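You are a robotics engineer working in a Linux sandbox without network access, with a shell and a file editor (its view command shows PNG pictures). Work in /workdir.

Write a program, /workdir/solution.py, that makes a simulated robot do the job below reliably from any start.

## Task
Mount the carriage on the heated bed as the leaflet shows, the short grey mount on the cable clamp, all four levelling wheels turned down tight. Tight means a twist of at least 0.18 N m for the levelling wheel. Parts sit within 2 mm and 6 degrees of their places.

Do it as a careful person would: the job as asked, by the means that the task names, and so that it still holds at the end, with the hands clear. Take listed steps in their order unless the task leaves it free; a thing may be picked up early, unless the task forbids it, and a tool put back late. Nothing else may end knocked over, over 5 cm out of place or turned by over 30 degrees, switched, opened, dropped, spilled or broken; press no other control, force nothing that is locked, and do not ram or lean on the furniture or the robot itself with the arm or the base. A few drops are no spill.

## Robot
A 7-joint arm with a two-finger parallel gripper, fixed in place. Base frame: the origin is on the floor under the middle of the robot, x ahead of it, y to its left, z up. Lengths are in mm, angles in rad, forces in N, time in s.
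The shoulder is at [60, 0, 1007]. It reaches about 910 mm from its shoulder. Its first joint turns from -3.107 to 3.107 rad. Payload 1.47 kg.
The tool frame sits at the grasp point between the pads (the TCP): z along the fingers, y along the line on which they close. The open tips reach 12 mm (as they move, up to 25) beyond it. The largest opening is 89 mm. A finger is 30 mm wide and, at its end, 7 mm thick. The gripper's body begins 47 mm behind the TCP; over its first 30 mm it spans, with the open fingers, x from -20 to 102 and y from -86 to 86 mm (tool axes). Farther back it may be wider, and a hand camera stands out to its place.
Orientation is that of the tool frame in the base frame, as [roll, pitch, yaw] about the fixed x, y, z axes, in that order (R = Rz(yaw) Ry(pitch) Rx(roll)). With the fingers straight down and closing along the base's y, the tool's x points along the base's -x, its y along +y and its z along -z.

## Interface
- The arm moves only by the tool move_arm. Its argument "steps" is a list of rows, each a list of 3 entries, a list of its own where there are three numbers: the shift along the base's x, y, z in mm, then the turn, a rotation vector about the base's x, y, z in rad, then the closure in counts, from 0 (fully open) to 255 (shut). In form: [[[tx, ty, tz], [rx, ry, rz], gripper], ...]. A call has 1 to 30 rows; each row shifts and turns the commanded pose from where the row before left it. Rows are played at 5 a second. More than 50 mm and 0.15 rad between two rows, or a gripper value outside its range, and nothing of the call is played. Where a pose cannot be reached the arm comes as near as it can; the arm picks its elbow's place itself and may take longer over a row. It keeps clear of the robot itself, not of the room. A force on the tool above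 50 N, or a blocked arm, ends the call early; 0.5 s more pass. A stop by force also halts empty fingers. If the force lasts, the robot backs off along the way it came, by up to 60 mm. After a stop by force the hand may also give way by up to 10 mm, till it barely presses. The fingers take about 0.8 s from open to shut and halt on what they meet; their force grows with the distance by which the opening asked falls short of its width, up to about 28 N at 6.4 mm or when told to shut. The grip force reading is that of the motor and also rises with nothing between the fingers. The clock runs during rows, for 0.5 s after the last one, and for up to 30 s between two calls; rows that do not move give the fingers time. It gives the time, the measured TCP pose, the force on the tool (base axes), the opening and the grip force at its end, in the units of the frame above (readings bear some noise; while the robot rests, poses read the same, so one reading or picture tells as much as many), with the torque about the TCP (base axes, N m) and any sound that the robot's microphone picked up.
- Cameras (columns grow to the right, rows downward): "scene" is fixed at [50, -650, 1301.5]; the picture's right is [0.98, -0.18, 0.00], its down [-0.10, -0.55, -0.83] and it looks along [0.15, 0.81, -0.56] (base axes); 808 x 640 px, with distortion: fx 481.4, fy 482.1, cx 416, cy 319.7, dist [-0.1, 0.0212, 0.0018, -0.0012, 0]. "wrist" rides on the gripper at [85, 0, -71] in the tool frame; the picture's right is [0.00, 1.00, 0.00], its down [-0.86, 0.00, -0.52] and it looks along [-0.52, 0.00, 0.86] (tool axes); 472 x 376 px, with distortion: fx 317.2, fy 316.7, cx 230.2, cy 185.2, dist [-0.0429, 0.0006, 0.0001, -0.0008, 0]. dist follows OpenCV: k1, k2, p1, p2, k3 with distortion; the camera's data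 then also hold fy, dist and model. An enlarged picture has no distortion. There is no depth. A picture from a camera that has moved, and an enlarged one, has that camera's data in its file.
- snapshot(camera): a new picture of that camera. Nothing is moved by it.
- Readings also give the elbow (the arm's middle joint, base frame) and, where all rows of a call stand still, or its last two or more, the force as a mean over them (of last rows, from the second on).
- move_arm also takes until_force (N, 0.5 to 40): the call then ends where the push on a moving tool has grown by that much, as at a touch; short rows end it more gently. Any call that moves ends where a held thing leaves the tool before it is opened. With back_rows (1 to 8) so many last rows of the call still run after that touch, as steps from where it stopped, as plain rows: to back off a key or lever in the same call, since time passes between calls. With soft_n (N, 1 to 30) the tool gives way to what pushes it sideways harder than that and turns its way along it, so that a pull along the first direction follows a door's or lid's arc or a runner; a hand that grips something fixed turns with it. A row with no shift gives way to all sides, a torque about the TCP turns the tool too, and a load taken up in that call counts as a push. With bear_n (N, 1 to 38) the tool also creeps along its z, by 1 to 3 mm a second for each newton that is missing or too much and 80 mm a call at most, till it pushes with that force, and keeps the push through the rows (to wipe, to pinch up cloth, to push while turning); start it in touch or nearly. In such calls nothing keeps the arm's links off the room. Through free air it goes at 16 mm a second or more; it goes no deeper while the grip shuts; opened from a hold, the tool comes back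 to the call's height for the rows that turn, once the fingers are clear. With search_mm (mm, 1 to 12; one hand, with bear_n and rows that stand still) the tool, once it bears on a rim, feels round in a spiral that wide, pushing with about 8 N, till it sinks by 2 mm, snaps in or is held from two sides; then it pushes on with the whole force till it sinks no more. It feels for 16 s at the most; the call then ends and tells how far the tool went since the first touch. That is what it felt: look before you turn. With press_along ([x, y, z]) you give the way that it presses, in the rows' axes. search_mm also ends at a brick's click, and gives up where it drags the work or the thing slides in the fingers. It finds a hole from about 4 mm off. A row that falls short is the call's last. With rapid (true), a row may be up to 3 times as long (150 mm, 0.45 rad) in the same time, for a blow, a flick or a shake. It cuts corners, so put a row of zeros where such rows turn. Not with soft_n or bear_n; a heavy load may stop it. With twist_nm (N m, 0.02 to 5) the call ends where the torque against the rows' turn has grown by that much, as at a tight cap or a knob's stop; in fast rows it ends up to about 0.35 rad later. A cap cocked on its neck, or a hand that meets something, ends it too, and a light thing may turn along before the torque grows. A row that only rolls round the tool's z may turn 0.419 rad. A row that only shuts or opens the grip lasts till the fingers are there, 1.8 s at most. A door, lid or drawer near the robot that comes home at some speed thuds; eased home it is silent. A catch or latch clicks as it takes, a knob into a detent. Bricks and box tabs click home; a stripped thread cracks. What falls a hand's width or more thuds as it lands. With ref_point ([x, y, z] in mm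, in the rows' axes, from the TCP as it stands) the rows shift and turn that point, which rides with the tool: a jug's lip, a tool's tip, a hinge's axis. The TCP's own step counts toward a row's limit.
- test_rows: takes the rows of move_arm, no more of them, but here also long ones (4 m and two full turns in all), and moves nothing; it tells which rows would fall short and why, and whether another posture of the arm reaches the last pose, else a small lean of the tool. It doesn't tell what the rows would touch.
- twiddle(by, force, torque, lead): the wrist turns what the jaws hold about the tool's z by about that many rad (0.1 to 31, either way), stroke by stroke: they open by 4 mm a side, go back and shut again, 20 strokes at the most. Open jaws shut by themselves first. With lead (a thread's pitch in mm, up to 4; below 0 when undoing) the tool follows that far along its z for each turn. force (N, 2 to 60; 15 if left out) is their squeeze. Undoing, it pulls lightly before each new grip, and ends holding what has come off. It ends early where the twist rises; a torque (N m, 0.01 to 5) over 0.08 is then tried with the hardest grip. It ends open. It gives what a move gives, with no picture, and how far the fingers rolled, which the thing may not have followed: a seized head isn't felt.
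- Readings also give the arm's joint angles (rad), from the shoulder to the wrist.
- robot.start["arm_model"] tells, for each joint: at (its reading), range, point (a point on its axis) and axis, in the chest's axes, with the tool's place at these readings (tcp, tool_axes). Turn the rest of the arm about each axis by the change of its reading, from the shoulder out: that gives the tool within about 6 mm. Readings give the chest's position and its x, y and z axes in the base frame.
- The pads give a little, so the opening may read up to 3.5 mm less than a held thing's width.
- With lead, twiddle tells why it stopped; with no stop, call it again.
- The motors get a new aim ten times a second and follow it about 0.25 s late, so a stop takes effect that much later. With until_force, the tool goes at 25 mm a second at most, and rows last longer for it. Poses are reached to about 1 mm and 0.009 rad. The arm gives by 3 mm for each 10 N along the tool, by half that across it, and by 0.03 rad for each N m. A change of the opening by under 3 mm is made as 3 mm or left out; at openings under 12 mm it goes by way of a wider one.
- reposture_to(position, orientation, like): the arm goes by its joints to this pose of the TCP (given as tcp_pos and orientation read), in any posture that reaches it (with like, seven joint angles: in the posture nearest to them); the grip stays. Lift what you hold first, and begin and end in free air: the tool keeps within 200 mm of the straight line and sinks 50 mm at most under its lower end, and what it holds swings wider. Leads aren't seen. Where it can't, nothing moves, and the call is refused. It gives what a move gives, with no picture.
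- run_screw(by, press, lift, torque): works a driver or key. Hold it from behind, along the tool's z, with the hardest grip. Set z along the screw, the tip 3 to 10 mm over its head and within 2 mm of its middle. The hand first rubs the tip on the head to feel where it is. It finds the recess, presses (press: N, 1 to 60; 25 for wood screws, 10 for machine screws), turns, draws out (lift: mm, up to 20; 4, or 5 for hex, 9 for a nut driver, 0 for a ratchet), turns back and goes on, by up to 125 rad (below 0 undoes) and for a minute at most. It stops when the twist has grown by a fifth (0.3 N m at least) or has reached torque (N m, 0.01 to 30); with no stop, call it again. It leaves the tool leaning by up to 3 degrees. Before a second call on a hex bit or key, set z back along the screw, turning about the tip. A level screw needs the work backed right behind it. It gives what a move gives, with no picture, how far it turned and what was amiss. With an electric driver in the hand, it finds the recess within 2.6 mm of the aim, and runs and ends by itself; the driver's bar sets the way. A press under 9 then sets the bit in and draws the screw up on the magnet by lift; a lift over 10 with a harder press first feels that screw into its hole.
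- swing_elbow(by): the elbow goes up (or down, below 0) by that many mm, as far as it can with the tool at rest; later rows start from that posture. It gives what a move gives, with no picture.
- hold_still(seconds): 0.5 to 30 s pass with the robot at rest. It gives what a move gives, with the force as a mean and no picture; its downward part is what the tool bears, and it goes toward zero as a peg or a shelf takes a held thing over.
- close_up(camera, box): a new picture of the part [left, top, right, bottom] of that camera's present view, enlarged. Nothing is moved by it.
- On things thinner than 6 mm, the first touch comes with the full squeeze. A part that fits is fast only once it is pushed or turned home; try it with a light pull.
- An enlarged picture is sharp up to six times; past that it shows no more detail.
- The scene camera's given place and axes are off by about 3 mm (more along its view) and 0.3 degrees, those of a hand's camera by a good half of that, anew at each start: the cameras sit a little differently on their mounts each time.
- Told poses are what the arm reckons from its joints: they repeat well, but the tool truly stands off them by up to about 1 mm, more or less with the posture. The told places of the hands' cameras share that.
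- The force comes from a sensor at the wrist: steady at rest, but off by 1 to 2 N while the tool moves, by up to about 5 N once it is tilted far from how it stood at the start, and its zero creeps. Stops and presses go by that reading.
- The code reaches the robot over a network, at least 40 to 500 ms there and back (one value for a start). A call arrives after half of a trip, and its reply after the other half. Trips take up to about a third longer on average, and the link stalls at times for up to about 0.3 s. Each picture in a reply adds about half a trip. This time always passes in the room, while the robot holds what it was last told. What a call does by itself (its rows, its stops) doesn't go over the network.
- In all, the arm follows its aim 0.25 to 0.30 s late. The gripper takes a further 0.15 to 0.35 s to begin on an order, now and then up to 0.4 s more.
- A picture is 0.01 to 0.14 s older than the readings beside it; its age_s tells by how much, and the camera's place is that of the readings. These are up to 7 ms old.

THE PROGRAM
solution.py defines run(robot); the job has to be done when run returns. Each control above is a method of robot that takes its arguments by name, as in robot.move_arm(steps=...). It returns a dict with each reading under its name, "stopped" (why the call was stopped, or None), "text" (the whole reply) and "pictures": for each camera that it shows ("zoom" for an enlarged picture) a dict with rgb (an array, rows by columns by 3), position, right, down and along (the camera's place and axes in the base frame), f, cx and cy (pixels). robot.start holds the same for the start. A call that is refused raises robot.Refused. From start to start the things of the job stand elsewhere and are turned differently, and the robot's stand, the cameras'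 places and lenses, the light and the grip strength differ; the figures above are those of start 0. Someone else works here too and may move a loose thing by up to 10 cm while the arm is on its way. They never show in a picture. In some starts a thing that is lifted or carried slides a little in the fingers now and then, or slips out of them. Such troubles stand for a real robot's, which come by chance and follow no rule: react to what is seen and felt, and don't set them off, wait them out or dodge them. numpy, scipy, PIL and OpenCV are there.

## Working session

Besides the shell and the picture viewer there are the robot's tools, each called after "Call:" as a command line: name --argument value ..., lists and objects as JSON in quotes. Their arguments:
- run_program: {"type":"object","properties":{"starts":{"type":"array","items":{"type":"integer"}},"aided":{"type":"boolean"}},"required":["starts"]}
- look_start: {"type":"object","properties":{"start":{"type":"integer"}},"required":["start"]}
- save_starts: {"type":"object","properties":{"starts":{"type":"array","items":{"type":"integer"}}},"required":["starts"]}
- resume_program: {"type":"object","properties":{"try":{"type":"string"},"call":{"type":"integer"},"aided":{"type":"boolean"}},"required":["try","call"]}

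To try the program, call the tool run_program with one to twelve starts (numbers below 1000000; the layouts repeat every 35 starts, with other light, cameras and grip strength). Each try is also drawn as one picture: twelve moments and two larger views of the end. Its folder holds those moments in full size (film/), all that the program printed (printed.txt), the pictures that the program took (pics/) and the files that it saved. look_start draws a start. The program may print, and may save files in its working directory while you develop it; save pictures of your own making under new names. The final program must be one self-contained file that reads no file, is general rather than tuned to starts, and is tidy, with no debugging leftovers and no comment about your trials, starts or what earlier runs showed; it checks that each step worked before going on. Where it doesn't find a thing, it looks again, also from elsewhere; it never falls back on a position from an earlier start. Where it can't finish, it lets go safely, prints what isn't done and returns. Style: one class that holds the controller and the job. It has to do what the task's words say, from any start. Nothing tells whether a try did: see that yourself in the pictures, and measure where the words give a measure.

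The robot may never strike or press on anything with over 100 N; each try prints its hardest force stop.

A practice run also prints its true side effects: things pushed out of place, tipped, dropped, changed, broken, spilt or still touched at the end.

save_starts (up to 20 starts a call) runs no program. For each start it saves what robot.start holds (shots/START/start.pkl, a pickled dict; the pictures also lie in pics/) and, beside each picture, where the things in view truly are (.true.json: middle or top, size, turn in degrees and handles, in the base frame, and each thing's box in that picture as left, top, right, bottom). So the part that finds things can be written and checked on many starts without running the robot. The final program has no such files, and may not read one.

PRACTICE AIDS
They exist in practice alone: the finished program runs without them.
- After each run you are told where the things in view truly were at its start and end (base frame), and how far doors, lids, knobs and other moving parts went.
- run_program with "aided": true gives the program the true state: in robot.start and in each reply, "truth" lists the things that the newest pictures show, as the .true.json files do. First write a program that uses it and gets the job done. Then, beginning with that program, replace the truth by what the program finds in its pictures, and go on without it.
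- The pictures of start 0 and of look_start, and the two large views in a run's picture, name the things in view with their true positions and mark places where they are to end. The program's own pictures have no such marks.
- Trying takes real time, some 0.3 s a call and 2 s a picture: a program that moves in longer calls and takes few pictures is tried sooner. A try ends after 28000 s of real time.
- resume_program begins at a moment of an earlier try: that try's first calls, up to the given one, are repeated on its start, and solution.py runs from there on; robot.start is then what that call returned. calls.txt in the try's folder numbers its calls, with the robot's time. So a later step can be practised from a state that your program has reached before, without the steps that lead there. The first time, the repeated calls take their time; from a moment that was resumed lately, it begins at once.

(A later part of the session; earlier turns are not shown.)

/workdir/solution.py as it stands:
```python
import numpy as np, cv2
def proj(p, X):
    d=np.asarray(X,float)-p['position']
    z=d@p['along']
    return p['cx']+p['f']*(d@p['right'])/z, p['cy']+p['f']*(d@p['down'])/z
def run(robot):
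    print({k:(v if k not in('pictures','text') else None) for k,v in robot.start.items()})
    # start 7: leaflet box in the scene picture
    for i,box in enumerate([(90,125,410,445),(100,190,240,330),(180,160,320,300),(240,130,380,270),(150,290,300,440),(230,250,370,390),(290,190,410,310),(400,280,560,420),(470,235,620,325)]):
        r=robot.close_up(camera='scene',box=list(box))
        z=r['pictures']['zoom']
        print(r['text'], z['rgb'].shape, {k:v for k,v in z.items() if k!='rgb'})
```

```bash
cd /workdir && ls -R runs/003_start7 | head -60; cat runs/003_start7/calls.txt; head -c 3000 runs/003_start7/printed.txt; cat shots/7/pics/000_scene.true.json
```

```text
runs/003_start7:
calls.txt
film
film.png
pics
printed.txt
solution.py

runs/003_start7/film:
00_0s.png
01_0s.png
02_0s.png
03_0s.png
04_0s.png
05_0s.png
06_1s.png
07_1s.png
08_1s.png
09_1s.png
10_1s.png
11_1s.png

runs/003_start7/pics:
000_scene.json
000_scene.png
000_wrist.json
000_wrist.png
001_zoom.json
001_zoom.png
002_zoom.json
002_zoom.png
003_zoom.json
003_zoom.png
004_zoom.json
004_zoom.png
005_zoom.json
005_zoom.png
006_zoom.json
006_zoom.png
007_zoom.json
007_zoom.png
008_zoom.json
008_zoom.png
009_zoom.json
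009_zoom.png
1 0.1 s close_up
2 0.2 s close_up
3 0.3 s close_up
4 0.6 s close_up
5 0.7 s close_up
6 0.8 s close_up
7 0.9 s close_up
8 1.1 s close_up
9 1.2 s close_up
{'stopped': None, 'text': None, 'clock': 0.0, 'tcp_pos': [326.3, 359.1, 1062.6], 'orientation': [3.142, 0.0, 3.142], 'force': [0.0, 0.0, 0.0], 'ft_torque': [0.0, 0.0, 0.0], 'opening': 88.8, 'gripper_force': 0.0, 'joint angles': [0.908, -0.11, 0.024, 1.887, 0.002, 1.365, -2.211], 'elbow': [71.0, 17.0, 1304.1], 'chest position': [-0.0, 0.0, 1006.8], 'chest axes': [[1.0, 0.0, 0.0], [0.0, 1.0, 0.0], [0.0, 0.0, 1.0]], 'truth': [{'name': 'cable clamp', 'centre': [558.0, 49.0, 746.0], 'size': [55.0, 18.0, 13.0], 'yaw': -58.0, 'tilt': 0, 'foot_top_z': [740.0, 753.0]}, {'name': 'short bed mount', 'centre': [679.0, 286.0, 747.0], 'size': [16.0, 16.0, 15.0], 'yaw': 157.0, 'tilt': 0, 'foot_top_z': [740.0, 755.0]}, {'name': 'tall bed mount', 'centre': [200.0, 431.0, 749.0], 'size': [16.0, 16.0, 18.0], 'yaw': -24.0, 'tilt': 0, 'foot_top_z': [740.0, 758.0]}, {'name': 'tall bed mount', 'centre': [383.0, 404.0, 749.0], 'size': [16.0, 16.0, 18.0], 'yaw': -102.0, 'tilt': 0, 'foot_top_z': [740.0, 758.0]}, {'name': 'tall bed mount', 'centre': [273.0, 385.0, 749.0], 'size': [16.0, 16.0, 18.0], 'yaw': -139.0, 'tilt': 0, 'foot_top_z': [740.0, 758.0]}, {'name': 'bed carriage', 'centre': [615.0, 193.0, 751.0], 'size': [156.0, 128.0, 23.0], 'yaw': 132.0, 'tilt': 0, 'foot_top_z': [740.0, 763.0]}, {'name': 'levelling wheel', 'centre': [254.0, 447.0, 746.0], 'size': [38.0, 38.0, 13.0], 'yaw': -134.0, 'tilt': 0, 'foot_top_z': [740.0, 753.0]}, {'name': 'levelling wheel', 'centre': [507.0, 102.0, 746.0], 'size': [38.0, 38.0, 13.0], 'yaw': -62.0, 'tilt': 0, 'foot_top_z': [740.0, 753.0]}, {'name': 'levelling wheel', 'centre': [362.0, 470.0, 746.0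], 'size': [38.0, 38.0, 13.0], 'yaw': 21.0, 'tilt': 0, 'foot_top_z': [740.0, 753.0]}, {'name': 'levelling wheel', 'centre': [593.0, 466.0, 746.0], 'size': [38.0, 38.0, 13.0], 'yaw': 99.0, 'tilt': 0, 'foot_top_z': [740.0, 753.0]}, {'name': 'heated bed', 'centre': [481.0, 339.0, 766.0], 'size': [165.0, 165.0, 33.0], 'yaw': -45.0, 'tilt': 0, 'foot_top_z': [750.0, 783.0]}], 'pictures': None, 'arm_model': {'at': [0.90757, -0.10961, 0.02374, 1.8874, 0.00209, 1.36397, -2.21098], 'range': [[-3.05433, 3.05433], [-2.02458, 2.05949], [-3.05433, 3.05433], [-0.05236, 3.15905], [-3.05433, 3.05433], [-1.65806, 3.10669], [-3.05433, 3.05433]], 'point': [[60.0, 0.0, 0.0], [60.0, 0.0, 0.0], [40.3, -25.3, 291.2], [71.4, 16.6, 297.0], [281.0, 298.4, 302.4], [281.0, 298.4, 302.4], [326.4, 359.3, 205.4]], 'axis': [[0.0, 0.0, 1.0], [-0.788, 0.6156, 0.0], [-0.0673, -0.0862, 0.994], [-0.8024, 0.5968, -0.0026], [0.5845, 0.7849, -0.2055], [-0.8021, 0.5972, -0.0005], [0.0002, -0.0005, -1.0]], 'slides': [False, False, False, False, False, False, False], 'tcp': [326.4, 359.2, 55.6], 'tool_axes': [[-1.0, -0.0002, -0.0002], [-0.0002, 1.0, -0.0005], [0.0002, -0.0005, -1.0]]}}
1.88 times; it has an f, cx and cy of its own (641, 808, 3) {'position': array([  50. ,  650. , 1301.5]), 'right': array([-0.3896, -0.921 ,  0.    ]), 'down': array([-0.6362,  0.2692, -0.723 ]), 'alon{"time_s": 0.0, "things": [{"name": "cable clamp", "centre": [558.0, 49.0, 746.0], "size": [55.0, 18.0, 13.0], "yaw": -58.0, "tilt": 0, "foot_top_z": [740.0, 753.0], "box": [583, 269, 602, 291]}, {"name": "short bed mount", "centre": [679.0, 286.0, 747.0], "size": [16.0, 16.0, 15.0], "yaw": 157.0, "tilt": 0, "foot_top_z": [740.0, 755.0], "box": [457, 267, 465, 278]}, {"name": "tall bed mount", "centre": [200.0, 431.0, 749.0], "size": [16.0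, 16.0, 18.0], "yaw": -24.0, "tilt": 0, "foot_top_z": [740.0, 758.0], "box": [524, 509, 540, 527]}, {"name": "tall bed mount", "centre": [383.0, 404.0, 749.0], "size": [16.0, 16.0, 18.0], "yaw": -102.0, "tilt": 0, "foot_top_z": [740.0, 758.0], "box": [474, 393, 486, 409]}, {"name": "tall bed mount", "centre": [273.0, 385.0, 749.0], "size": [16.0, 16.0, 18.0], "yaw": -139.0, "tilt": 0, "foot_top_z": [740.0, 758.0], "box": [524, 449, 538, 466]}, {"name": "bed carriage", "centre": [615.0, 193.0, 751.0], "size": [156.0, 128.0, 23.0], "yaw": 132.0, "tilt": 0, "foot_top_z": [740.0, 763.0], "box": [473, 253, 557, 316]}, {"name": "levelling wheel", "centre": [254.0, 447.0, 746.0], "size": [38.0, 38.0, 13.0], "yaw": -134.0, "tilt": 0, "foot_top_z": [740.0, 753.0], "box": [484, 471, 514, 501]}, {"name": "levelling wheel", "centre": [507.0, 102.0, 746.0], "size": [38.0, 38.0, 13.0], "yaw": -62.0, "tilt": 0, "foot_top_z": [740.0, 753.0], "box": [578, 292, 598, 309]}, {"name": "levelling wheel", "centre": [362.0, 470.0, 746.0], "size": [38.0, 38.0, 13.0], "yaw": 21.0, "tilt": 0, "foot_top_z": [740.0, 753.0], "box": [434, 414, 460, 440]}, {"name": "levelling wheel", "centre": [593.0, 466.0, 746.0], "size": [38.0, 38.0, 13.0], "yaw": 99.0, "tilt": 0, "foot_top_z": [740.0, 753.0], "box": [382, 314, 404, 332]}, {"name": "heated bed", "centre": [481.0, 339.0, 766.0], "size": [165.0, 165.0, 33.0], "yaw": -45.0, "tilt": 0, "foot_top_z": [750.0, 783.0], "box": [423, 297, 544, 396]}]}
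```

View /workdir/runs/003_start7/pics/001_zoom.png

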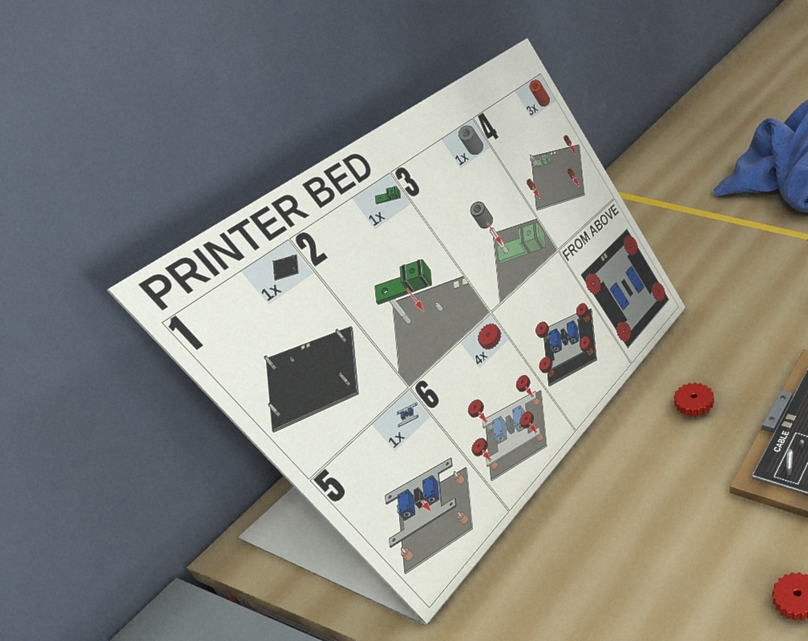

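View /workdir/runs/003_start7/pics/008_zoom.png

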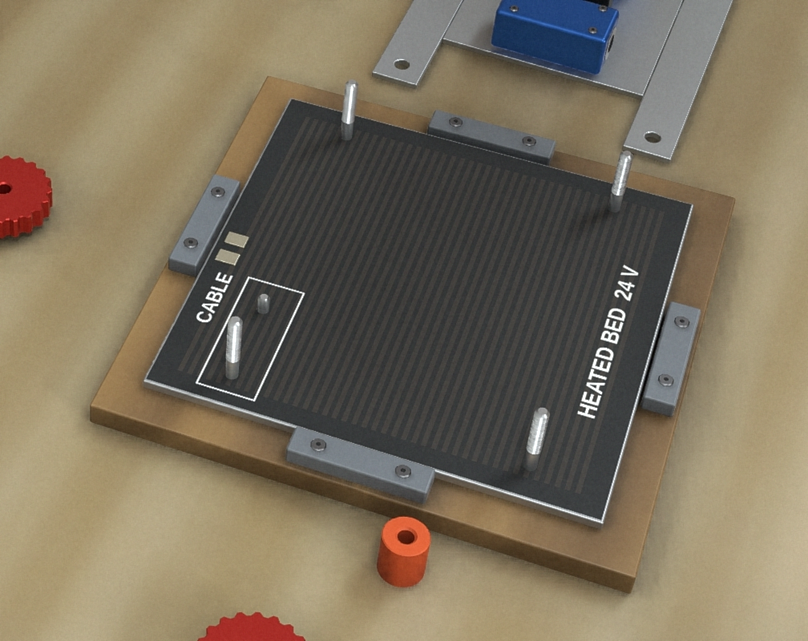

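View /workdir/runs/003_start7/pics/009_zoom.png

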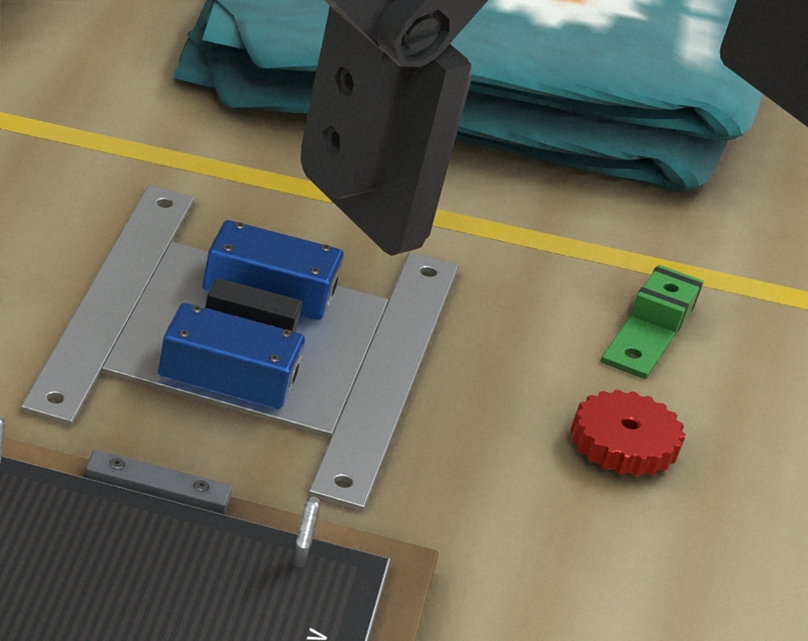

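```bash
cd /workdir && python3 - <<'E'
import cv2, numpy as np, json
# rectify leaflet using zooms
P='runs/003_start7/pics/'
def cam(i):
    j=json.load(open(P+f'{i:03d}_zoom.json')); return j
c1=cam(1)
corn=np.array([[108,290],[527,39],[685,311],[427,624]],float)
n=np.c_[(corn[:,0]-c1['cx'])/c1['f'],(corn[:,1]-c1['cy'])/c1['f']]
W,H=1600,1200
out=np.zeros((H,W,3),np.uint8)
for i in range(1,8):
    c=cam(i); im=cv2.imread(P+f'{i:03d}_zoom.png')
    pts=np.c_[n[:,0]*c['f']+c['cx'],n[:,1]*c['f']+c['cy']].astype(np.float32)
    M=cv2.getPerspectiveTransform(pts,np.float32([[0,0],[W,0],[W,H],[0,H]]))
    w=cv2.warpPerspective(im,M,(W,H),flags=cv2.INTER_CUBIC); m=cv2.warpPerspective(np.ones(im.shape[:2],np.uint8),M,(W,H))
    m=cv2.erode(m,np.ones((9,9)))>0
    out[m]=w[m]
cv2.imwrite('my/leaflet.png',out)
E
```

```text
(no output)
```

View /workdir/my/leaflet.png

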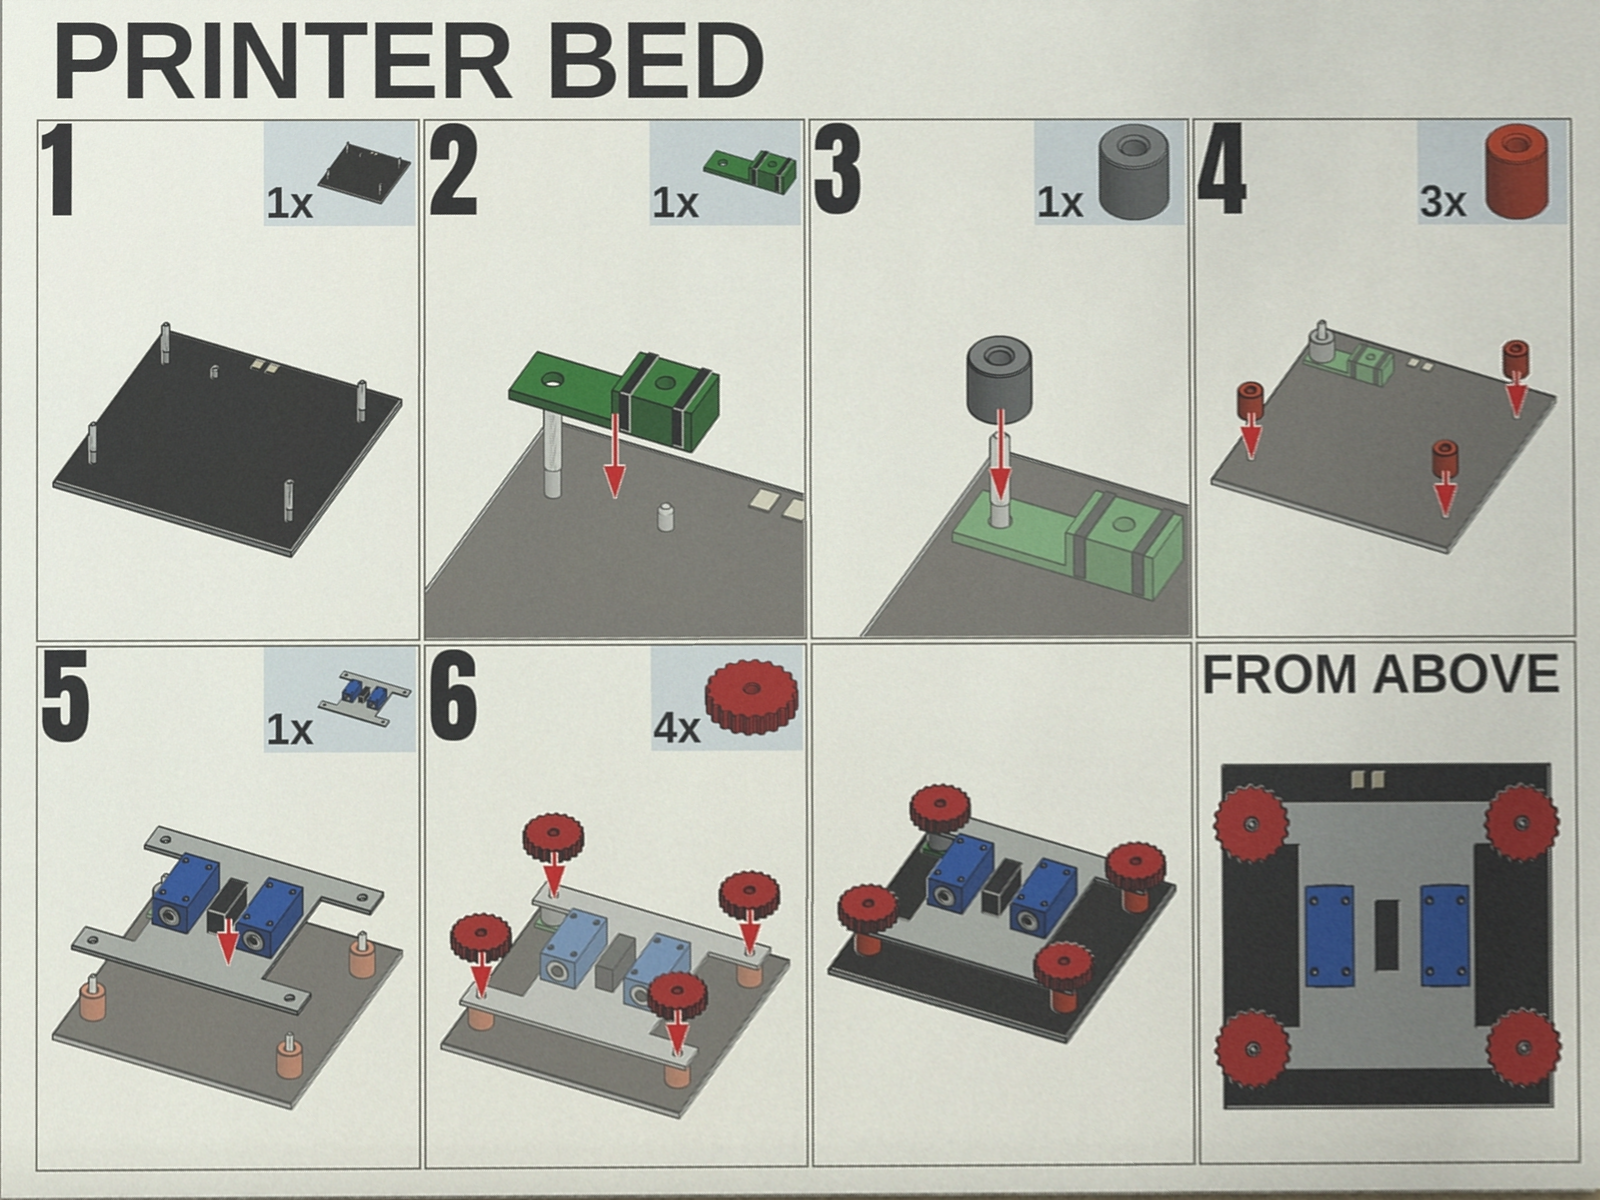

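```bash
cd /workdir && cat > my/base.py <<'E'
import time, pickle
import numpy as np, cv2
from scipy.spatial.transform import Rotation as Rot
np.set_printoptions(precision=3, suppress=True, linewidth=200)
DOWN=np.diag([-1.,1.,-1.])
def Rz(a): return Rot.from_rotvec([0,0,a]).as_matrix()
def proj(p, X):
    d=np.asarray(X,float)-p['position']
    z=d@p['along']
    x=(d@p['right'])/z; y=(d@p['down'])/z
    if 'dist' in p:
        k1,k2,p1,p2,k3=p['dist']; r=x*x+y*y; g=1+k1*r+k2*r*r+k3*r**3
        x,y=x*g+2*p1*x*y+p2*(r+2*x*x), y*g+p1*(r+2*y*y)+2*p2*x*y
    return np.array([p['cx']+p['f']*x, p['cy']+p.get('fy',p['f'])*y])
class X:
    def __init__(s,robot):
        s.r=robot; s.last=robot.start; s.g=0; s.pics=dict(robot.start['pictures']); s.log=[]
    @property
    def pos(s): return np.array(s.last['tcp_pos'],float)
    @property
    def R(s): return Rot.from_euler('xyz',s.last['orientation']).as_matrix()
    def note(s,tag,r):
        s.last=r if 'tcp_pos' in r else s.last
        s.pics.update(r.get('pictures') or {})
        print(tag,'|',r['text'].replace('\n',' ; '),'| pics',list((r.get('pictures') or {}).keys()), '| stopped',r['stopped'],flush=True)
        return r
    def go(s,p,R=None,g=None,step=45,hold=0,**kw):
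        if g is not None: s.g=g
        d=np.array(p,float)-s.pos
        w=Rot.from_matrix(R@s.R.T).as_rotvec() if R is not None else np.zeros(3)
        n=int(max(1,np.ceil(np.linalg.norm(d)/step),np.ceil(np.linalg.norm(w)/0.14)))
        rows=[[list(map(float,d/n)),list(map(float,w/n)),s.g]]*n+[[[0,0,0],[0,0,0],s.g]]*hold
        for i in range(0,len(rows),30):
            t=time.time(); r=s.r.move_arm(steps=rows[i:i+30],**kw); s.note(f'go {np.array(p)} ({time.time()-t:.1f}s)',r)
        return r
    def zoom(s,P,k,cam='wrist',tag=''):
        p=s.pics[cam]; u=proj(p,P); h,w=p['rgb'].shape[:2]
        box=[u[0]-w/k/2,u[1]-h/k/2,u[0]+w/k/2,u[1]+h/k/2]
        box=[int(round(max(0,box[0]))),int(round(max(0,box[1]))),int(round(min(w,box[2]))),int(round(min(h,box[3])))]
        t=time.time(); r=s.r.close_up(camera=cam,box=box); z=r['pictures']['zoom']
        print('zoom',tag,box,r['text'],z['rgb'].shape,f'{time.time()-t:.1f}s')
        s.log.append((tag,z,dict((k,v) for k,v in s.last.items() if k!='pictures')))
        return z
    def look(s,P,yaw,dist):
        R=Rz(yaw)@DOWN
        cam=np.array(P)-dist*R@np.array([-0.5177,0,0.8556])
        return s.go(cam-R@np.array([85,0,-71.]),R)
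    def save(s): pickle.dump(s.log,open('log.pkl','wb'))
E
cat my/base.py > solution.py; cat >> solution.py <<'E'
def run(robot):
    x=X(robot)
    B=np.array([481,339,753.])
    u=np.array([1,-1,0])/2**.5; v=np.array([1,1,0])/2**.5
    for yaw in (0.0,-0.8,-1.6):
        x.look(B,yaw,260)
        x.zoom(B,1.2,tag='bed')
        for a,b in ((-1,1),(1,1),(1,-1),(-1,-1)):
            x.zoom(B+68*a*u+55*b*v+[0,0,15],5,tag='screw')
    x.look([615,193,745],-0.8,260)
    x.zoom([615,193,745],1.3,tag='carr')
    x.look([558,49,745],-0.8,170)
    x.zoom([558,49,745],3,tag='clamp')
    x.zoom([507,102,745],3,tag='wheel')
    x.go([400,330,900],Rz(-0.8)@DOWN)
    x.look([383,404,750],-0.3,170)
    x.zoom([383,404,750],5,tag='mount')
    x.save()
E
```

```text
(no output)
```

Call:
run_program --starts '[7]' --aided true

```text
start 7: the program ran to its end; ended at 14 s after 26 calls; force stops 0; side effects: none; picture: runs/004_start7/film.png
truly, at the start (base frame, mm): cable clamp middle [558.0, 49.0, 746.0], turned -58.0 degrees; short bed mount middle [679.0, 286.0, 747.0], turned 157.0 degrees; tall bed mount middle [200.0, 431.0, 749.0], turned -24.0 degrees; tall bed mount middle [383.0, 404.0, 749.0], turned -102.0 degrees; tall bed mount middle [273.0, 385.0, 749.0], turned -139.0 degrees; bed carriage middle [615.0, 193.0, 751.0], turned 132.0 degrees; levelling wheel middle [254.0, 447.0, 746.0], turned -134.0 degrees; levelling wheel middle [507.0, 102.0, 746.0], turned -62.0 degrees; levelling wheel middle [362.0, 470.0, 746.0], turned 21.0 degrees; levelling wheel middle [593.0, 466.0, 746.0], turned 99.0 degrees; heated bed middle [481.0, 339.0, 766.0], turned -45.0 degrees
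truly, at the end (base frame, mm): cable clamp middle [558.0, 49.0, 746.0], turned -58.0 degrees; short bed mount middle [679.0, 286.0, 747.0], turned 157.0 degrees; tall bed mount middle [200.0, 431.0, 749.0], turned -24.0 degrees; tall bed mount middle [383.0, 404.0, 749.0], turned -102.0 degrees; tall bed mount middle [273.0, 385.0, 749.0], turned -139.0 degrees; bed carriage middle [615.0, 193.0, 751.0], turned 132.0 degrees; levelling wheel middle [254.0, 447.0, 746.0], turned -134.0 degrees; levelling wheel middle [507.0, 102.0, 746.0], turned -62.0 degrees; levelling wheel middle [362.0, 470.0, 746.0], turned 21.0 degrees; levelling wheel middle [593.0, 466.0, 746.0], turned 99.0 degrees; heated bed middle [481.0, 339.0, 766.0], turned -45.0 degrees; leaflet middle [661.0, 643.0, 873.0], turned -47.0 degrees
] 4.95 times; it has an f, cx and cy of its own (376, 472, 3) 0.3s
go [580.442 228.582 896.456] (0.6s) | clock: 8.7 ; tcp_pos: [580.5, 227.2, 895.0] ; orientation: [3.14, -0.003, 2.344] ; force: [-0.1, -0.7, 0.4] ; ft_torque: [0.1, -0.02, -0.01] ; opening: 88.8 ; gripper_force: 0.0 ; joint angles: [0.604, 0.4, -0.223, 1.737, 0.106, 1.016, -2.004] ; elbow: [199.0, 82.0, 1257.0] ; joints allow a turn about the tool's z of: [5.585, -1.222] ; chest position: [-0.1, 0.0, 1006.8] ; chest axes: [[1.0, -0.0001, 0.0001], [0.0001, 1.0, -0.0001], [-0.0001, 0.0001, 1.0]] | pics [] | stopped None
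zoom carr [0, 112, 312, 376] 1.37 times; it has an f, cx and cy of its own (376, 472, 3) 0.3s
go [555.904  51.159 819.452] (0.5s) | clock: 10.4 ; tcp_pos: [555.4, 51.8, 819.9] ; orientation: [3.138, 0.005, 2.344] ; force: [-0.2, -0.4, 0.3] ; ft_torque: [0.07, -0.03, 0.01] ; opening: 88.8 ; gripper_force: 0.1 ; joint angles: [0.372, 0.309, -0.276, 2.121, 0.124, 0.723, -2.328] ; elbow: [193.1, 36.3, 1270.9] ; joints allow a turn about the tool's z of: [5.934, -0.873] ; chest position: [-0.0, 0.0, 1006.8] ; chest axes: [[1.0, 0.0, 0.0], [0.0, 1.0, 0.0], [0.0, 0.0, 1.0]] | pics [] | stopped None
zoom clamp [0, 167, 114, 292] 2.92 times; it has an f, cx and cy of its own (376, 472, 3) 0.3s
zoom wheel [0, 140, 138, 266] 2.91 times; it has an f, cx and cy of its own (376, 472, 3) 0.3s
go [400 330 900] (0.7s) | clock: 12.8 ; tcp_pos: [400.1, 329.7, 899.7] ; orientation: [-3.135, 0.005, 2.34] ; force: [-0.3, -0.8, -0.1] ; ft_torque: [0.11, -0.04, 0.0] ; opening: 88.8 ; gripper_force: 0.0 ; joint angles: [0.759, 0.096, 0.012, 2.129, -0.009, 0.923, -1.562] ; elbow: [118.0, 56.1, 1294.1] ; joints allow a turn about the tool's z of: [4.538, -1.396] ; chest position: [-0.0, 0.0, 1006.8] ; chest axes: [[1.0, 0.0001, 0.0], [-0.0001, 1.0, 0.0001], [0.0, -0.0001, 1.0]] | pics [] | stopped None
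go [380.125 404.889 824.452] (0.7s) | clock: 14.2 ; tcp_pos: [381.1, 406.0, 824.8] ; orientation: [-3.141, -0.007, 2.845] ; force: [0.2, 0.4, 0.1] ; ft_torque: [-0.03, 0.0, 0.0] ; opening: 88.8 ; gripper_force: 0.0 ; joint angles: [0.855, 0.346, 0.047, 2.03, -0.012, 0.77, -1.937] ; elbow: [155.9, 113.9, 1265.0] ; joints allow a turn about the tool's z of: [5.585, -1.222] ; chest position: [0.1, 0.1, 1006.8] ; chest axes: [[1.0, 0.0, -0.0001], [0.0, 1.0, -0.0001], [0.0001, 0.0001, 1.0]] | pics [] | stopped None
zoom mount [219, 87, 313, 162] 4.96 times; it has an f, cx and cy of its own (376, 472, 3) 0.3s
```

```bash
cd /workdir && cut -c1-420 runs/004_start7/printed.txt | head -8; ls runs/004_start7 runs/004_start7/pics | head -20; python3 - <<'E'
s=open('my/base.py').read()
s=s.replace("p=s.pics[cam]; u=proj(p,P)","p=s.cam(cam); u=proj(p,P)")
s=s.replace("    def look(s,P","""    def cam(s,name):
        p=dict(s.r.start['pictures'][name])
        if name=='wrist':
            R0=Rot.from_euler('xyz',s.r.start['orientation']).as_matrix(); D=s.R@R0.T
            p['position']=s.pos+D@(p['position']-np.array(s.r.start['tcp_pos']))
            for k in ('right','down','along'): p[k]=D@p[k]
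        return p
    def snap(s,cam='wrist',tag=''):
        t=time.time(); r=s.r.snapshot(camera=cam); z=r['pictures'][cam]
        print('snap',tag,r['text'],f'{time.time()-t:.1f}s')
        s.log.append((tag,z,dict((k,v) for k,v in s.last.items() if k!='pictures')))
        return z
    def look(s,P""")
open('my/base.py','w').write(s)
E
cat my/base.py > solution.py; cat >> solution.py <<'E'
def run(robot):
    x=X(robot)
    B=np.array([481,339,753.])
    u=np.array([1,-1,0])/2**.5; v=np.array([1,1,0])/2**.5
    for yaw in (0.0,-0.8,-1.6):
        x.look(B,yaw,260)
        x.snap(tag='bed')
        for a,b in ((-1,1),(1,1),(1,-1),(-1,-1)):
            x.zoom(B+68*a*u+55*b*v+[0,0,15],5,tag='screw')
    x.look([615,193,745],-0.8,260)
    x.zoom([615,193,745],1.3,tag='carr')
    x.look([558,49,745],-0.8,170)
    x.zoom([558,49,745],3,tag='clamp')
    x.zoom([507,102,745],3,tag='wheel')
    x.go([400,330,900],Rz(-0.8)@DOWN)
    x.look([383,404,750],-0.3,170)
    x.zoom([383,404,750],5,tag='mount')
    x.save()
E
```

```text
go [431.398 339.    904.456] (0.5s) | clock: 1.6 ; tcp_pos: [431.1, 339.0, 904.7] ; orientation: [3.142, -0.002, 3.142] ; force: [0.0, -0.3, 0.2] ; ft_torque: [0.05, -0.01, -0.01] ; opening: 88.8 ; gripper_force: 0.2 ; joint angles: [0.789, 0.176, -0.051, 2.011, 0.012, 0.956, -2.41] ; elbow: [135.0, 70.9, 1286.0] ; joints allow a turn about the tool's z of: [5.585, -0.698] ; chest position: [-0.0, 0.0, 1006.8] ; ches
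zoom bed [20, 35, 413, 348] 1.16 times; it has an f, cx and cy of its own (376, 472, 3) 0.5s
zoom screw [232, 154, 327, 229] 4.94 times; it has an f, cx and cy of its own (376, 472, 3) 0.3s
zoom screw [164, 207, 258, 282] 4.98 times; it has an f, cx and cy of its own (376, 472, 3) 0.3s
zoom screw [106, 165, 201, 240] 4.93 times; it has an f, cx and cy of its own (376, 472, 3) 0.3s
zoom screw [174, 101, 269, 176] 4.95 times; it has an f, cx and cy of its own (376, 472, 3) 0.3s
go [446.442 374.582 904.456] (0.6s) | clock: 3.9 ; tcp_pos: [446.9, 375.5, 905.2] ; orientation: [-3.14, 0.0, 2.341] ; force: [0.3, 0.1, -0.3] ; ft_torque: [0.0, 0.04, 0.0] ; opening: 88.8 ; gripper_force: 0.1 ; joint angles: [0.857, 0.29, -0.094, 1.855, 0.033, 1.0, -1.592] ; elbow: [151.9, 98.0, 1273.0] ; joints allow a turn about the tool's z of: [5.236, -1.571] ; chest position: [-0.0, 0.0, 1006.8] ; chest axes: [
zoom bed [20, 35, 413, 348] 1.16 times; it has an f, cx and cy of its own (376, 472, 3) 0.4s
runs/004_start7:
calls.txt
film
film.png
log.pkl
pics
printed.txt
solution.py

runs/004_start7/pics:
000_scene.json
000_scene.png
000_wrist.json
000_wrist.png
002_zoom.json
002_zoom.png
003_zoom.json
003_zoom.png
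004_zoom.json
004_zoom.png
```

Call:
run_program --starts '[7]' --aided true

```text
start 7: the program ran to its end; ended at 14 s after 26 calls; force stops 0; side effects: none; picture: runs/005_start7/film.png
truly, at the start (base frame, mm): cable clamp middle [558.0, 49.0, 746.0], turned -58.0 degrees; short bed mount middle [679.0, 286.0, 747.0], turned 157.0 degrees; tall bed mount middle [200.0, 431.0, 749.0], turned -24.0 degrees; tall bed mount middle [383.0, 404.0, 749.0], turned -102.0 degrees; tall bed mount middle [273.0, 385.0, 749.0], turned -139.0 degrees; bed carriage middle [615.0, 193.0, 751.0], turned 132.0 degrees; levelling wheel middle [254.0, 447.0, 746.0], turned -134.0 degrees; levelling wheel middle [507.0, 102.0, 746.0], turned -62.0 degrees; levelling wheel middle [362.0, 470.0, 746.0], turned 21.0 degrees; levelling wheel middle [593.0, 466.0, 746.0], turned 99.0 degrees; heated bed middle [481.0, 339.0, 766.0], turned -45.0 degrees
truly, at the end (base frame, mm): cable clamp middle [558.0, 49.0, 746.0], turned -58.0 degrees; short bed mount middle [679.0, 286.0, 747.0], turned 157.0 degrees; tall bed mount middle [200.0, 431.0, 749.0], turned -24.0 degrees; tall bed mount middle [383.0, 404.0, 749.0], turned -102.0 degrees; tall bed mount middle [273.0, 385.0, 749.0], turned -139.0 degrees; bed carriage middle [615.0, 193.0, 751.0], turned 132.0 degrees; levelling wheel middle [254.0, 447.0, 746.0], turned -134.0 degrees; levelling wheel middle [507.0, 102.0, 746.0], turned -62.0 degrees; levelling wheel middle [362.0, 470.0, 746.0], turned 21.0 degrees; levelling wheel middle [593.0, 466.0, 746.0], turned 99.0 degrees; heated bed middle [481.0, 339.0, 766.0], turned -45.0 degrees; leaflet middle [661.0, 643.0, 873.0], turned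 -47.0 degrees
ew [70, 151, 164, 226] 4.94 times; it has an f, cx and cy of its own (376, 472, 3) 0.3s
go [580.442 228.582 896.456] (0.6s) | clock: 8.7 ; tcp_pos: [579.7, 227.7, 896.1] ; orientation: [3.135, 0.0, 2.337] ; force: [-0.1, -0.6, 0.3] ; ft_torque: [0.09, -0.02, -0.01] ; opening: 88.8 ; gripper_force: 0.0 ; joint angles: [0.572, 0.391, -0.185, 1.745, 0.086, 1.007, -1.981] ; elbow: [199.0, 78.0, 1258.1] ; joints allow a turn about the tool's z of: [5.585, -1.222] ; chest position: [-0.0, -0.1, 1006.8] ; chest axes: [[1.0, -0.0001, 0.0], [0.0001, 1.0, 0.0], [0.0, 0.0, 1.0]] | pics [] | stopped None
zoom carr [49, 41, 412, 330] 1.27 times; it has an f, cx and cy of its own (376, 472, 3) 0.4s
go [555.904  51.159 819.452] (0.6s) | clock: 10.5 ; tcp_pos: [556.1, 51.5, 819.2] ; orientation: [-3.138, 0.0, 2.342] ; force: [-0.5, -0.1, 0.0] ; ft_torque: [0.02, -0.07, 0.0] ; opening: 88.8 ; gripper_force: 0.1 ; joint angles: [0.382, 0.318, -0.288, 2.11, 0.129, 0.733, -2.33] ; elbow: [194.9, 38.2, 1270.0] ; joints allow a turn about the tool's z of: [5.934, -0.873] ; chest position: [-0.0, 0.0, 1006.8] ; chest axes: [[1.0, -0.0001, 0.0], [0.0001, 1.0, 0.0], [0.0, 0.0, 1.0]] | pics [] | stopped None
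zoom clamp [151, 123, 308, 248] 2.99 times; it has an f, cx and cy of its own (376, 472, 3) 0.4s
zoom wheel [151, 0, 309, 98] 2.93 times; it has an f, cx and cy of its own (376, 472, 3) 0.3s
go [400 330 900] (0.7s) | clock: 12.9 ; tcp_pos: [400.2, 329.7, 899.9] ; orientation: [-3.138, 0.004, 2.34] ; force: [-0.1, -0.4, 0.3] ; ft_torque: [0.05, -0.02, 0.0] ; opening: 88.8 ; gripper_force: 0.1 ; joint angles: [0.768, 0.093, 0.002, 2.133, -0.003, 0.92, -1.567] ; elbow: [117.2, 54.9, 1294.0] ; joints allow a turn about the tool's z of: [4.538, -1.396] ; chest position: [-0.0, 0.0, 1006.8] ; chest axes: [[1.0, 0.0001, -0.0001], [-0.0001, 1.0, 0.0], [0.0001, 0.0, 1.0]] | pics [] | stopped None
go [380.125 404.889 824.452] (0.8s) | clock: 14.3 ; tcp_pos: [380.5, 405.6, 825.2] ; orientation: [3.134, -0.005, 2.843] ; force: [-0.3, 0.2, 0.0] ; ft_torque: [-0.02, -0.06, 0.0] ; opening: 88.8 ; gripper_force: 0.0 ; joint angles: [0.86, 0.34, 0.042, 2.039, -0.01, 0.757, -1.936] ; elbow: [154.1, 113.1, 1266.0] ; joints allow a turn about the tool's z of: [5.585, -1.222] ; chest position: [-0.0, 0.0, 1006.8] ; chest axes: [[1.0, 0.0, 0.0], [0.0, 1.0, 0.0], [0.0, 0.0, 1.0]] | pics [] | stopped None
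zoom mount [180, 147, 274, 223] 4.93 times; it has an f, cx and cy of its own (376, 472, 3) 0.4s
```

```bash
cd /workdir && cat > my/showlog.py <<'E'
import sys,pickle,cv2,numpy as np
def sheet(ims,labels,cols=4,size=(472,376),out='my/sheet.png'):
    t=[]
    for im,l in zip(ims,labels):
        a=cv2.resize(np.ascontiguousarray(im),size,interpolation=cv2.INTER_AREA); cv2.putText(a,str(l),(4,16),0,0.5,(255,255,0),1); t.append(a)
    while len(t)%cols: t.append(np.zeros_like(t[0]))
    cv2.imwrite(out,np.vstack([np.hstack(t[i:i+cols]) for i in range(0,len(t),cols)])[...,::-1])
if __name__=='__main__':
    L=pickle.load(open(sys.argv[1]+'/log.pkl','rb'))
    a=int(sys.argv[2]) if len(sys.argv)>2 else 0; b=int(sys.argv[3]) if len(sys.argv)>3 else len(L)
    cols=int(sys.argv[4]) if len(sys.argv)>4 else 4
    idx=list(range(len(L)))[a:b]
    sheet([L[i][1]['rgb'] for i in idx],[f'{i} {L[i][0]}' for i in idx],cols)
    print(len(L))
E
python3 my/showlog.py runs/005_start7
```

```text
19
```

View /workdir/my/sheet.png

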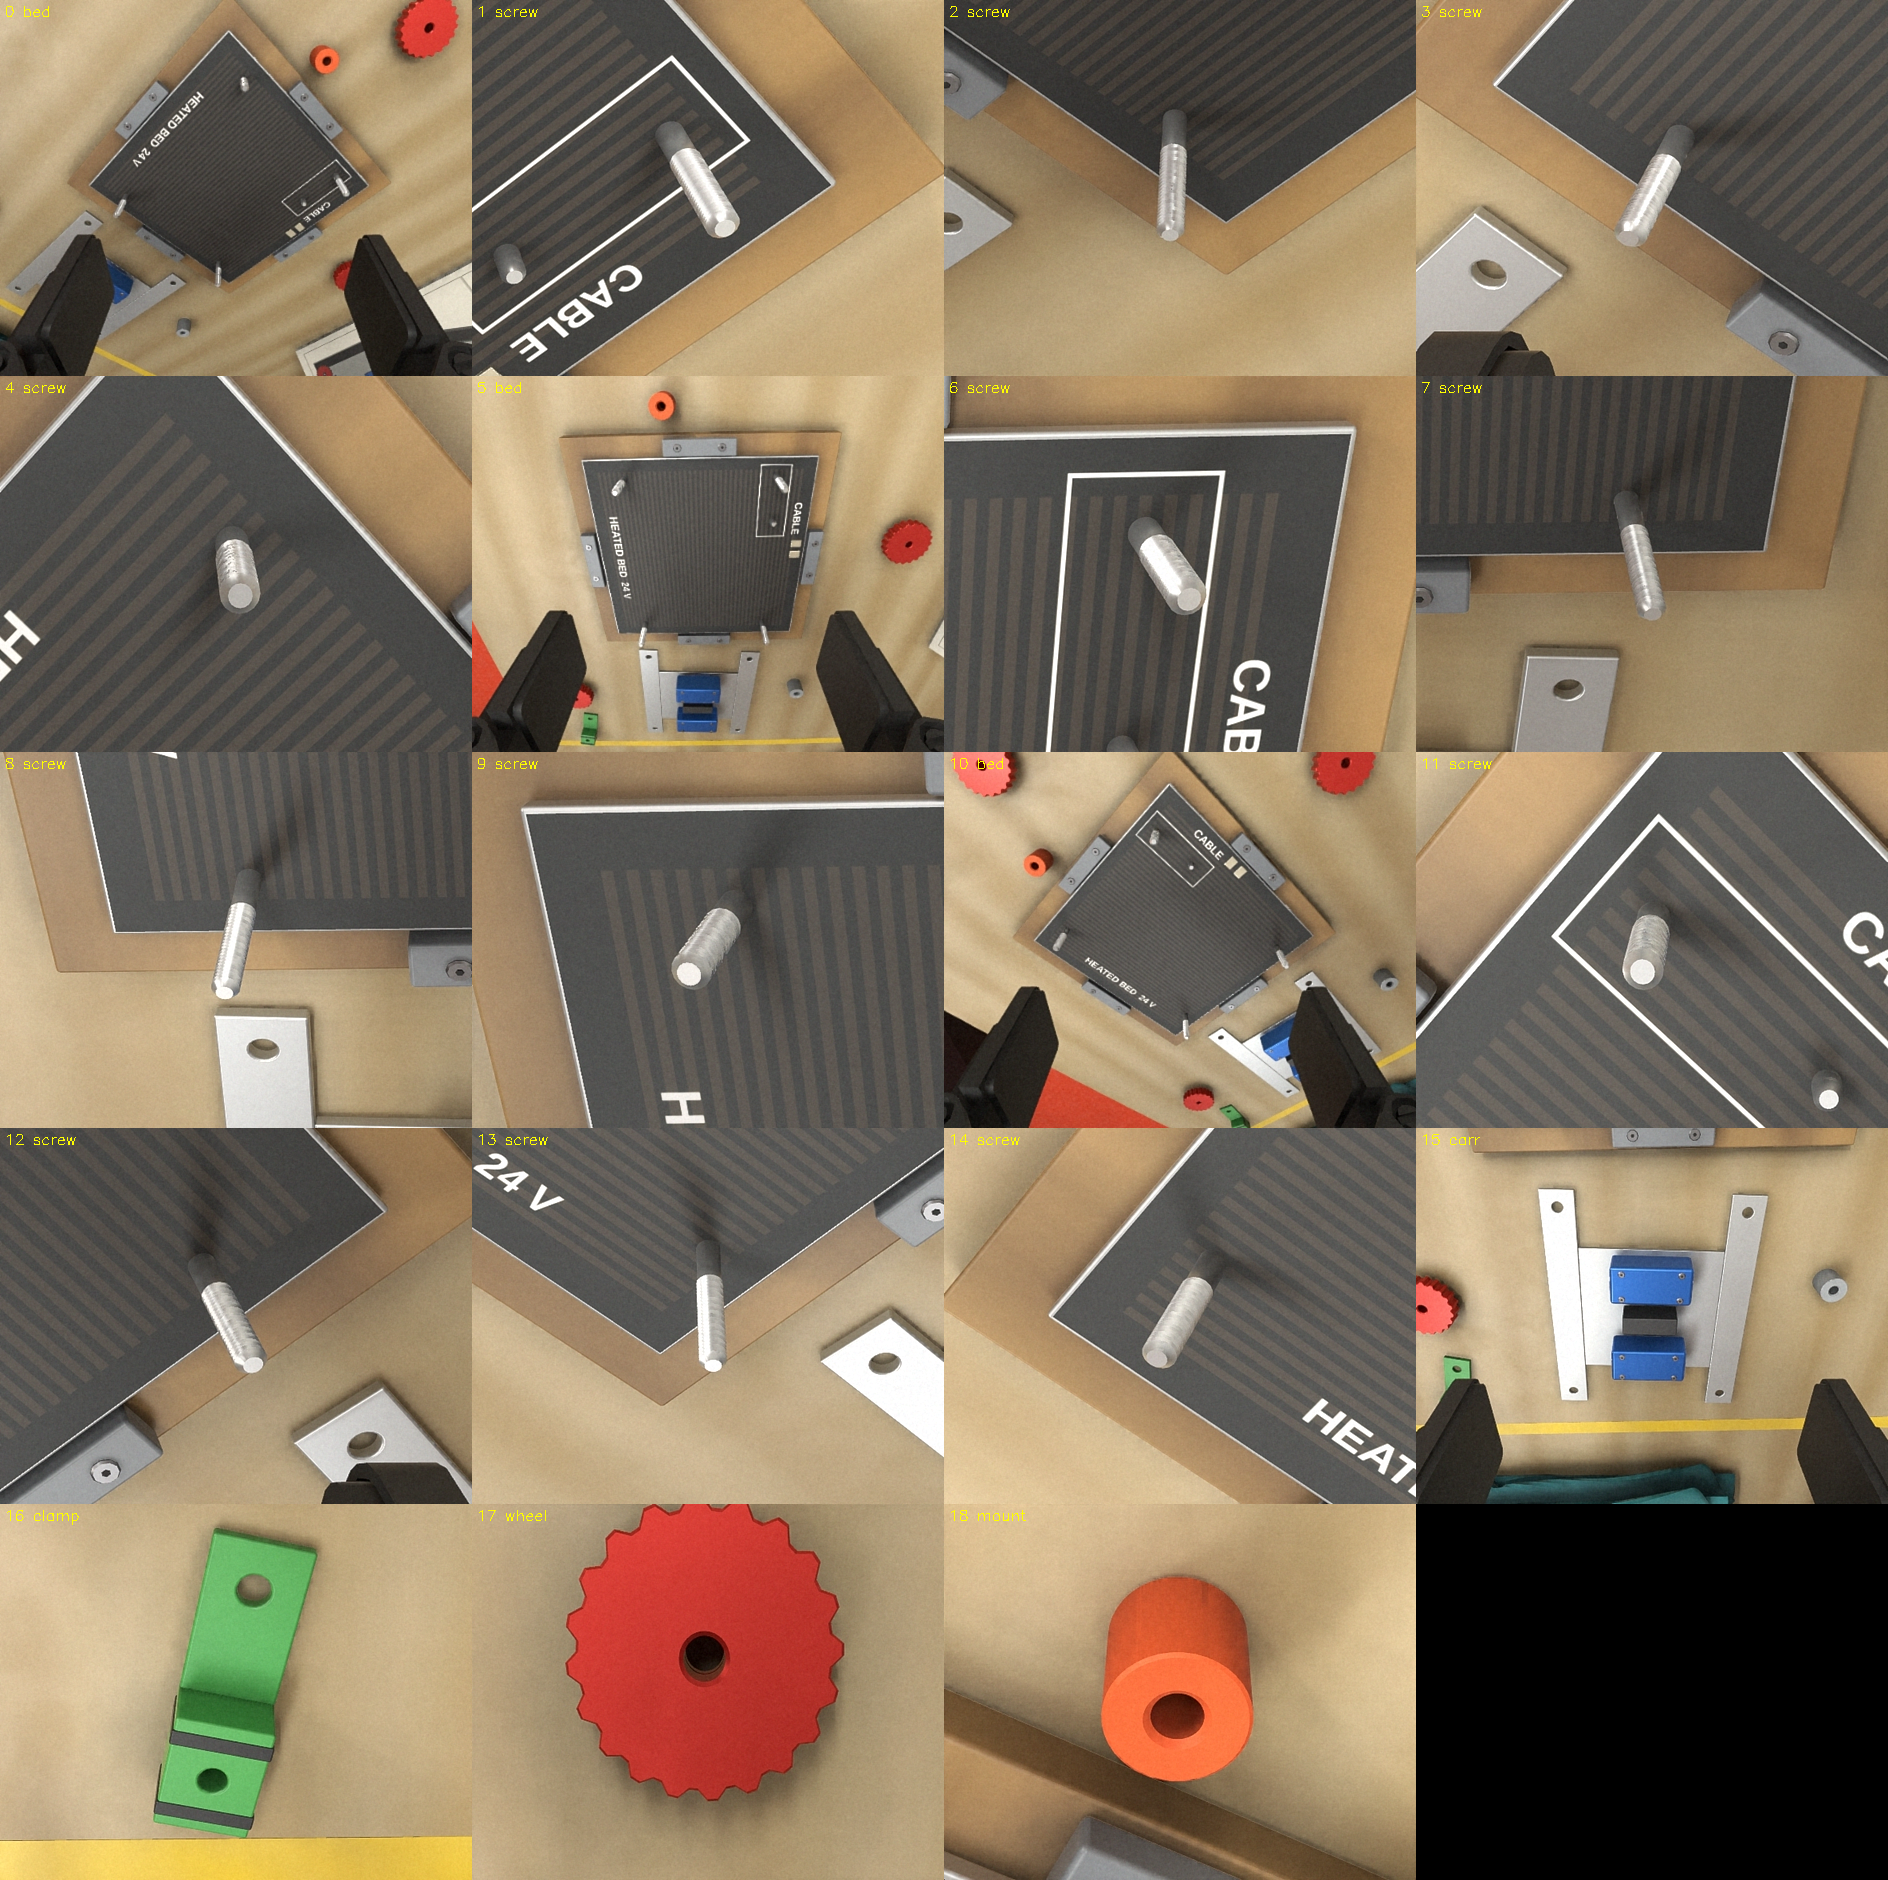

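```bash
cd /workdir && python3 - <<'E'
s=open('my/base.py').read()
s=s.replace("""print(tag,'|',r['text'].replace('\\n',' ; '),'| pics',list((r.get('pictures') or {}).keys()), '| stopped',r['stopped'],flush=True)""",
"""w=Rot.from_matrix(s.R@DOWN.T); z=s.R[:,2]
        extra=[l for l in r['text'].split('\\n') if l.split(':')[0] not in ('clock','tcp_pos','orientation','force','ft_torque','opening','gripper_force','joint angles','elbow','chest position','chest axes',"joints allow a turn about the tool's z of")]
        print(tag,'| t',r.get('clock'),'p',s.pos,'z',z[:2],'yaw %.3f'%w.as_euler('xyz')[2],'F',r.get('force'),'T',r.get('ft_torque'),'op',r.get('opening'),r.get('gripper_force'),extra,r['stopped'] or '',flush=True)""")
s=s.replace("print('zoom',tag,box,r['text'],z['rgb'].shape,f'{time.time()-t:.1f}s')","pass").replace("print('snap',tag,r['text'],f'{time.time()-t:.1f}s')","pass")
s=s.replace("    def zoom(s","""    def rows(s,rows,**kw):
        s.g=rows[-1][2]
        return s.note('rows',s.r.move_arm(steps=[[list(map(float,a)),list(map(float,b)),int(g)] for a,b,g in rows],**kw))
    def zoom(s""")
s=s.replace("def look(s,P,yaw,dist):\n        R=Rz(yaw)@DOWN","def look(s,P,yaw,dist,tilt=0):\n        R=Rz(yaw)@DOWN@Rot.from_rotvec([0,tilt,0]).as_matrix()")
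open('my/base.py','w').write(s)
E
cat my/base.py > solution.py; cat >> solution.py <<'E'
def run(robot):
    x=X(robot)
    Z=[0,0,0]
    R=Rz(-0.8)@DOWN
    P=np.array([420,200,850.])
    for i in range(5): x.go(P,R)
    print('zero rows')
    for i in range(3): x.rows([(Z,Z,0)])
    print('small steps')
    for i in range(6): x.rows([([0.3,0,0],Z,0)])
    for i in range(6): x.rows([([0,0,-2],Z,0)])
    print('multi'); x.rows([([0,0,-2],Z,0)]*10); x.rows([([0,0,2],Z,0)]*10); x.rows([([0,0,-2],Z,0)]*10+[(Z,Z,0)]*3);
    print(x.last['text'])
    print('finger length')
    for g in (0,60,120,160,200,230,255):
        x.go([420,200,775],R,g=g,hold=5)
        x.snap(tag=f'g{g}')
        x.go([420,200,745],R,step=2,until_force=3)
        x.rows([(Z,Z,g)]*3)
    x.go([420,200,850],R,g=0)
    for tag,P,k,d in (('carr',[615,193,745],1.3,260),('clamp',[558,49,745],3,170),('wheel',[507,102,745],3.5,170)):
        for yaw,tilt in ((-0.8,0.5),(-0.8,-0.5),(0.6,-0.5),(-2.0,0)):
            x.look(P,yaw,d if tilt>=0 else d+40,tilt)
            x.zoom(P,k,tag=tag)
    x.save()
E
```

```text
(no output)
```

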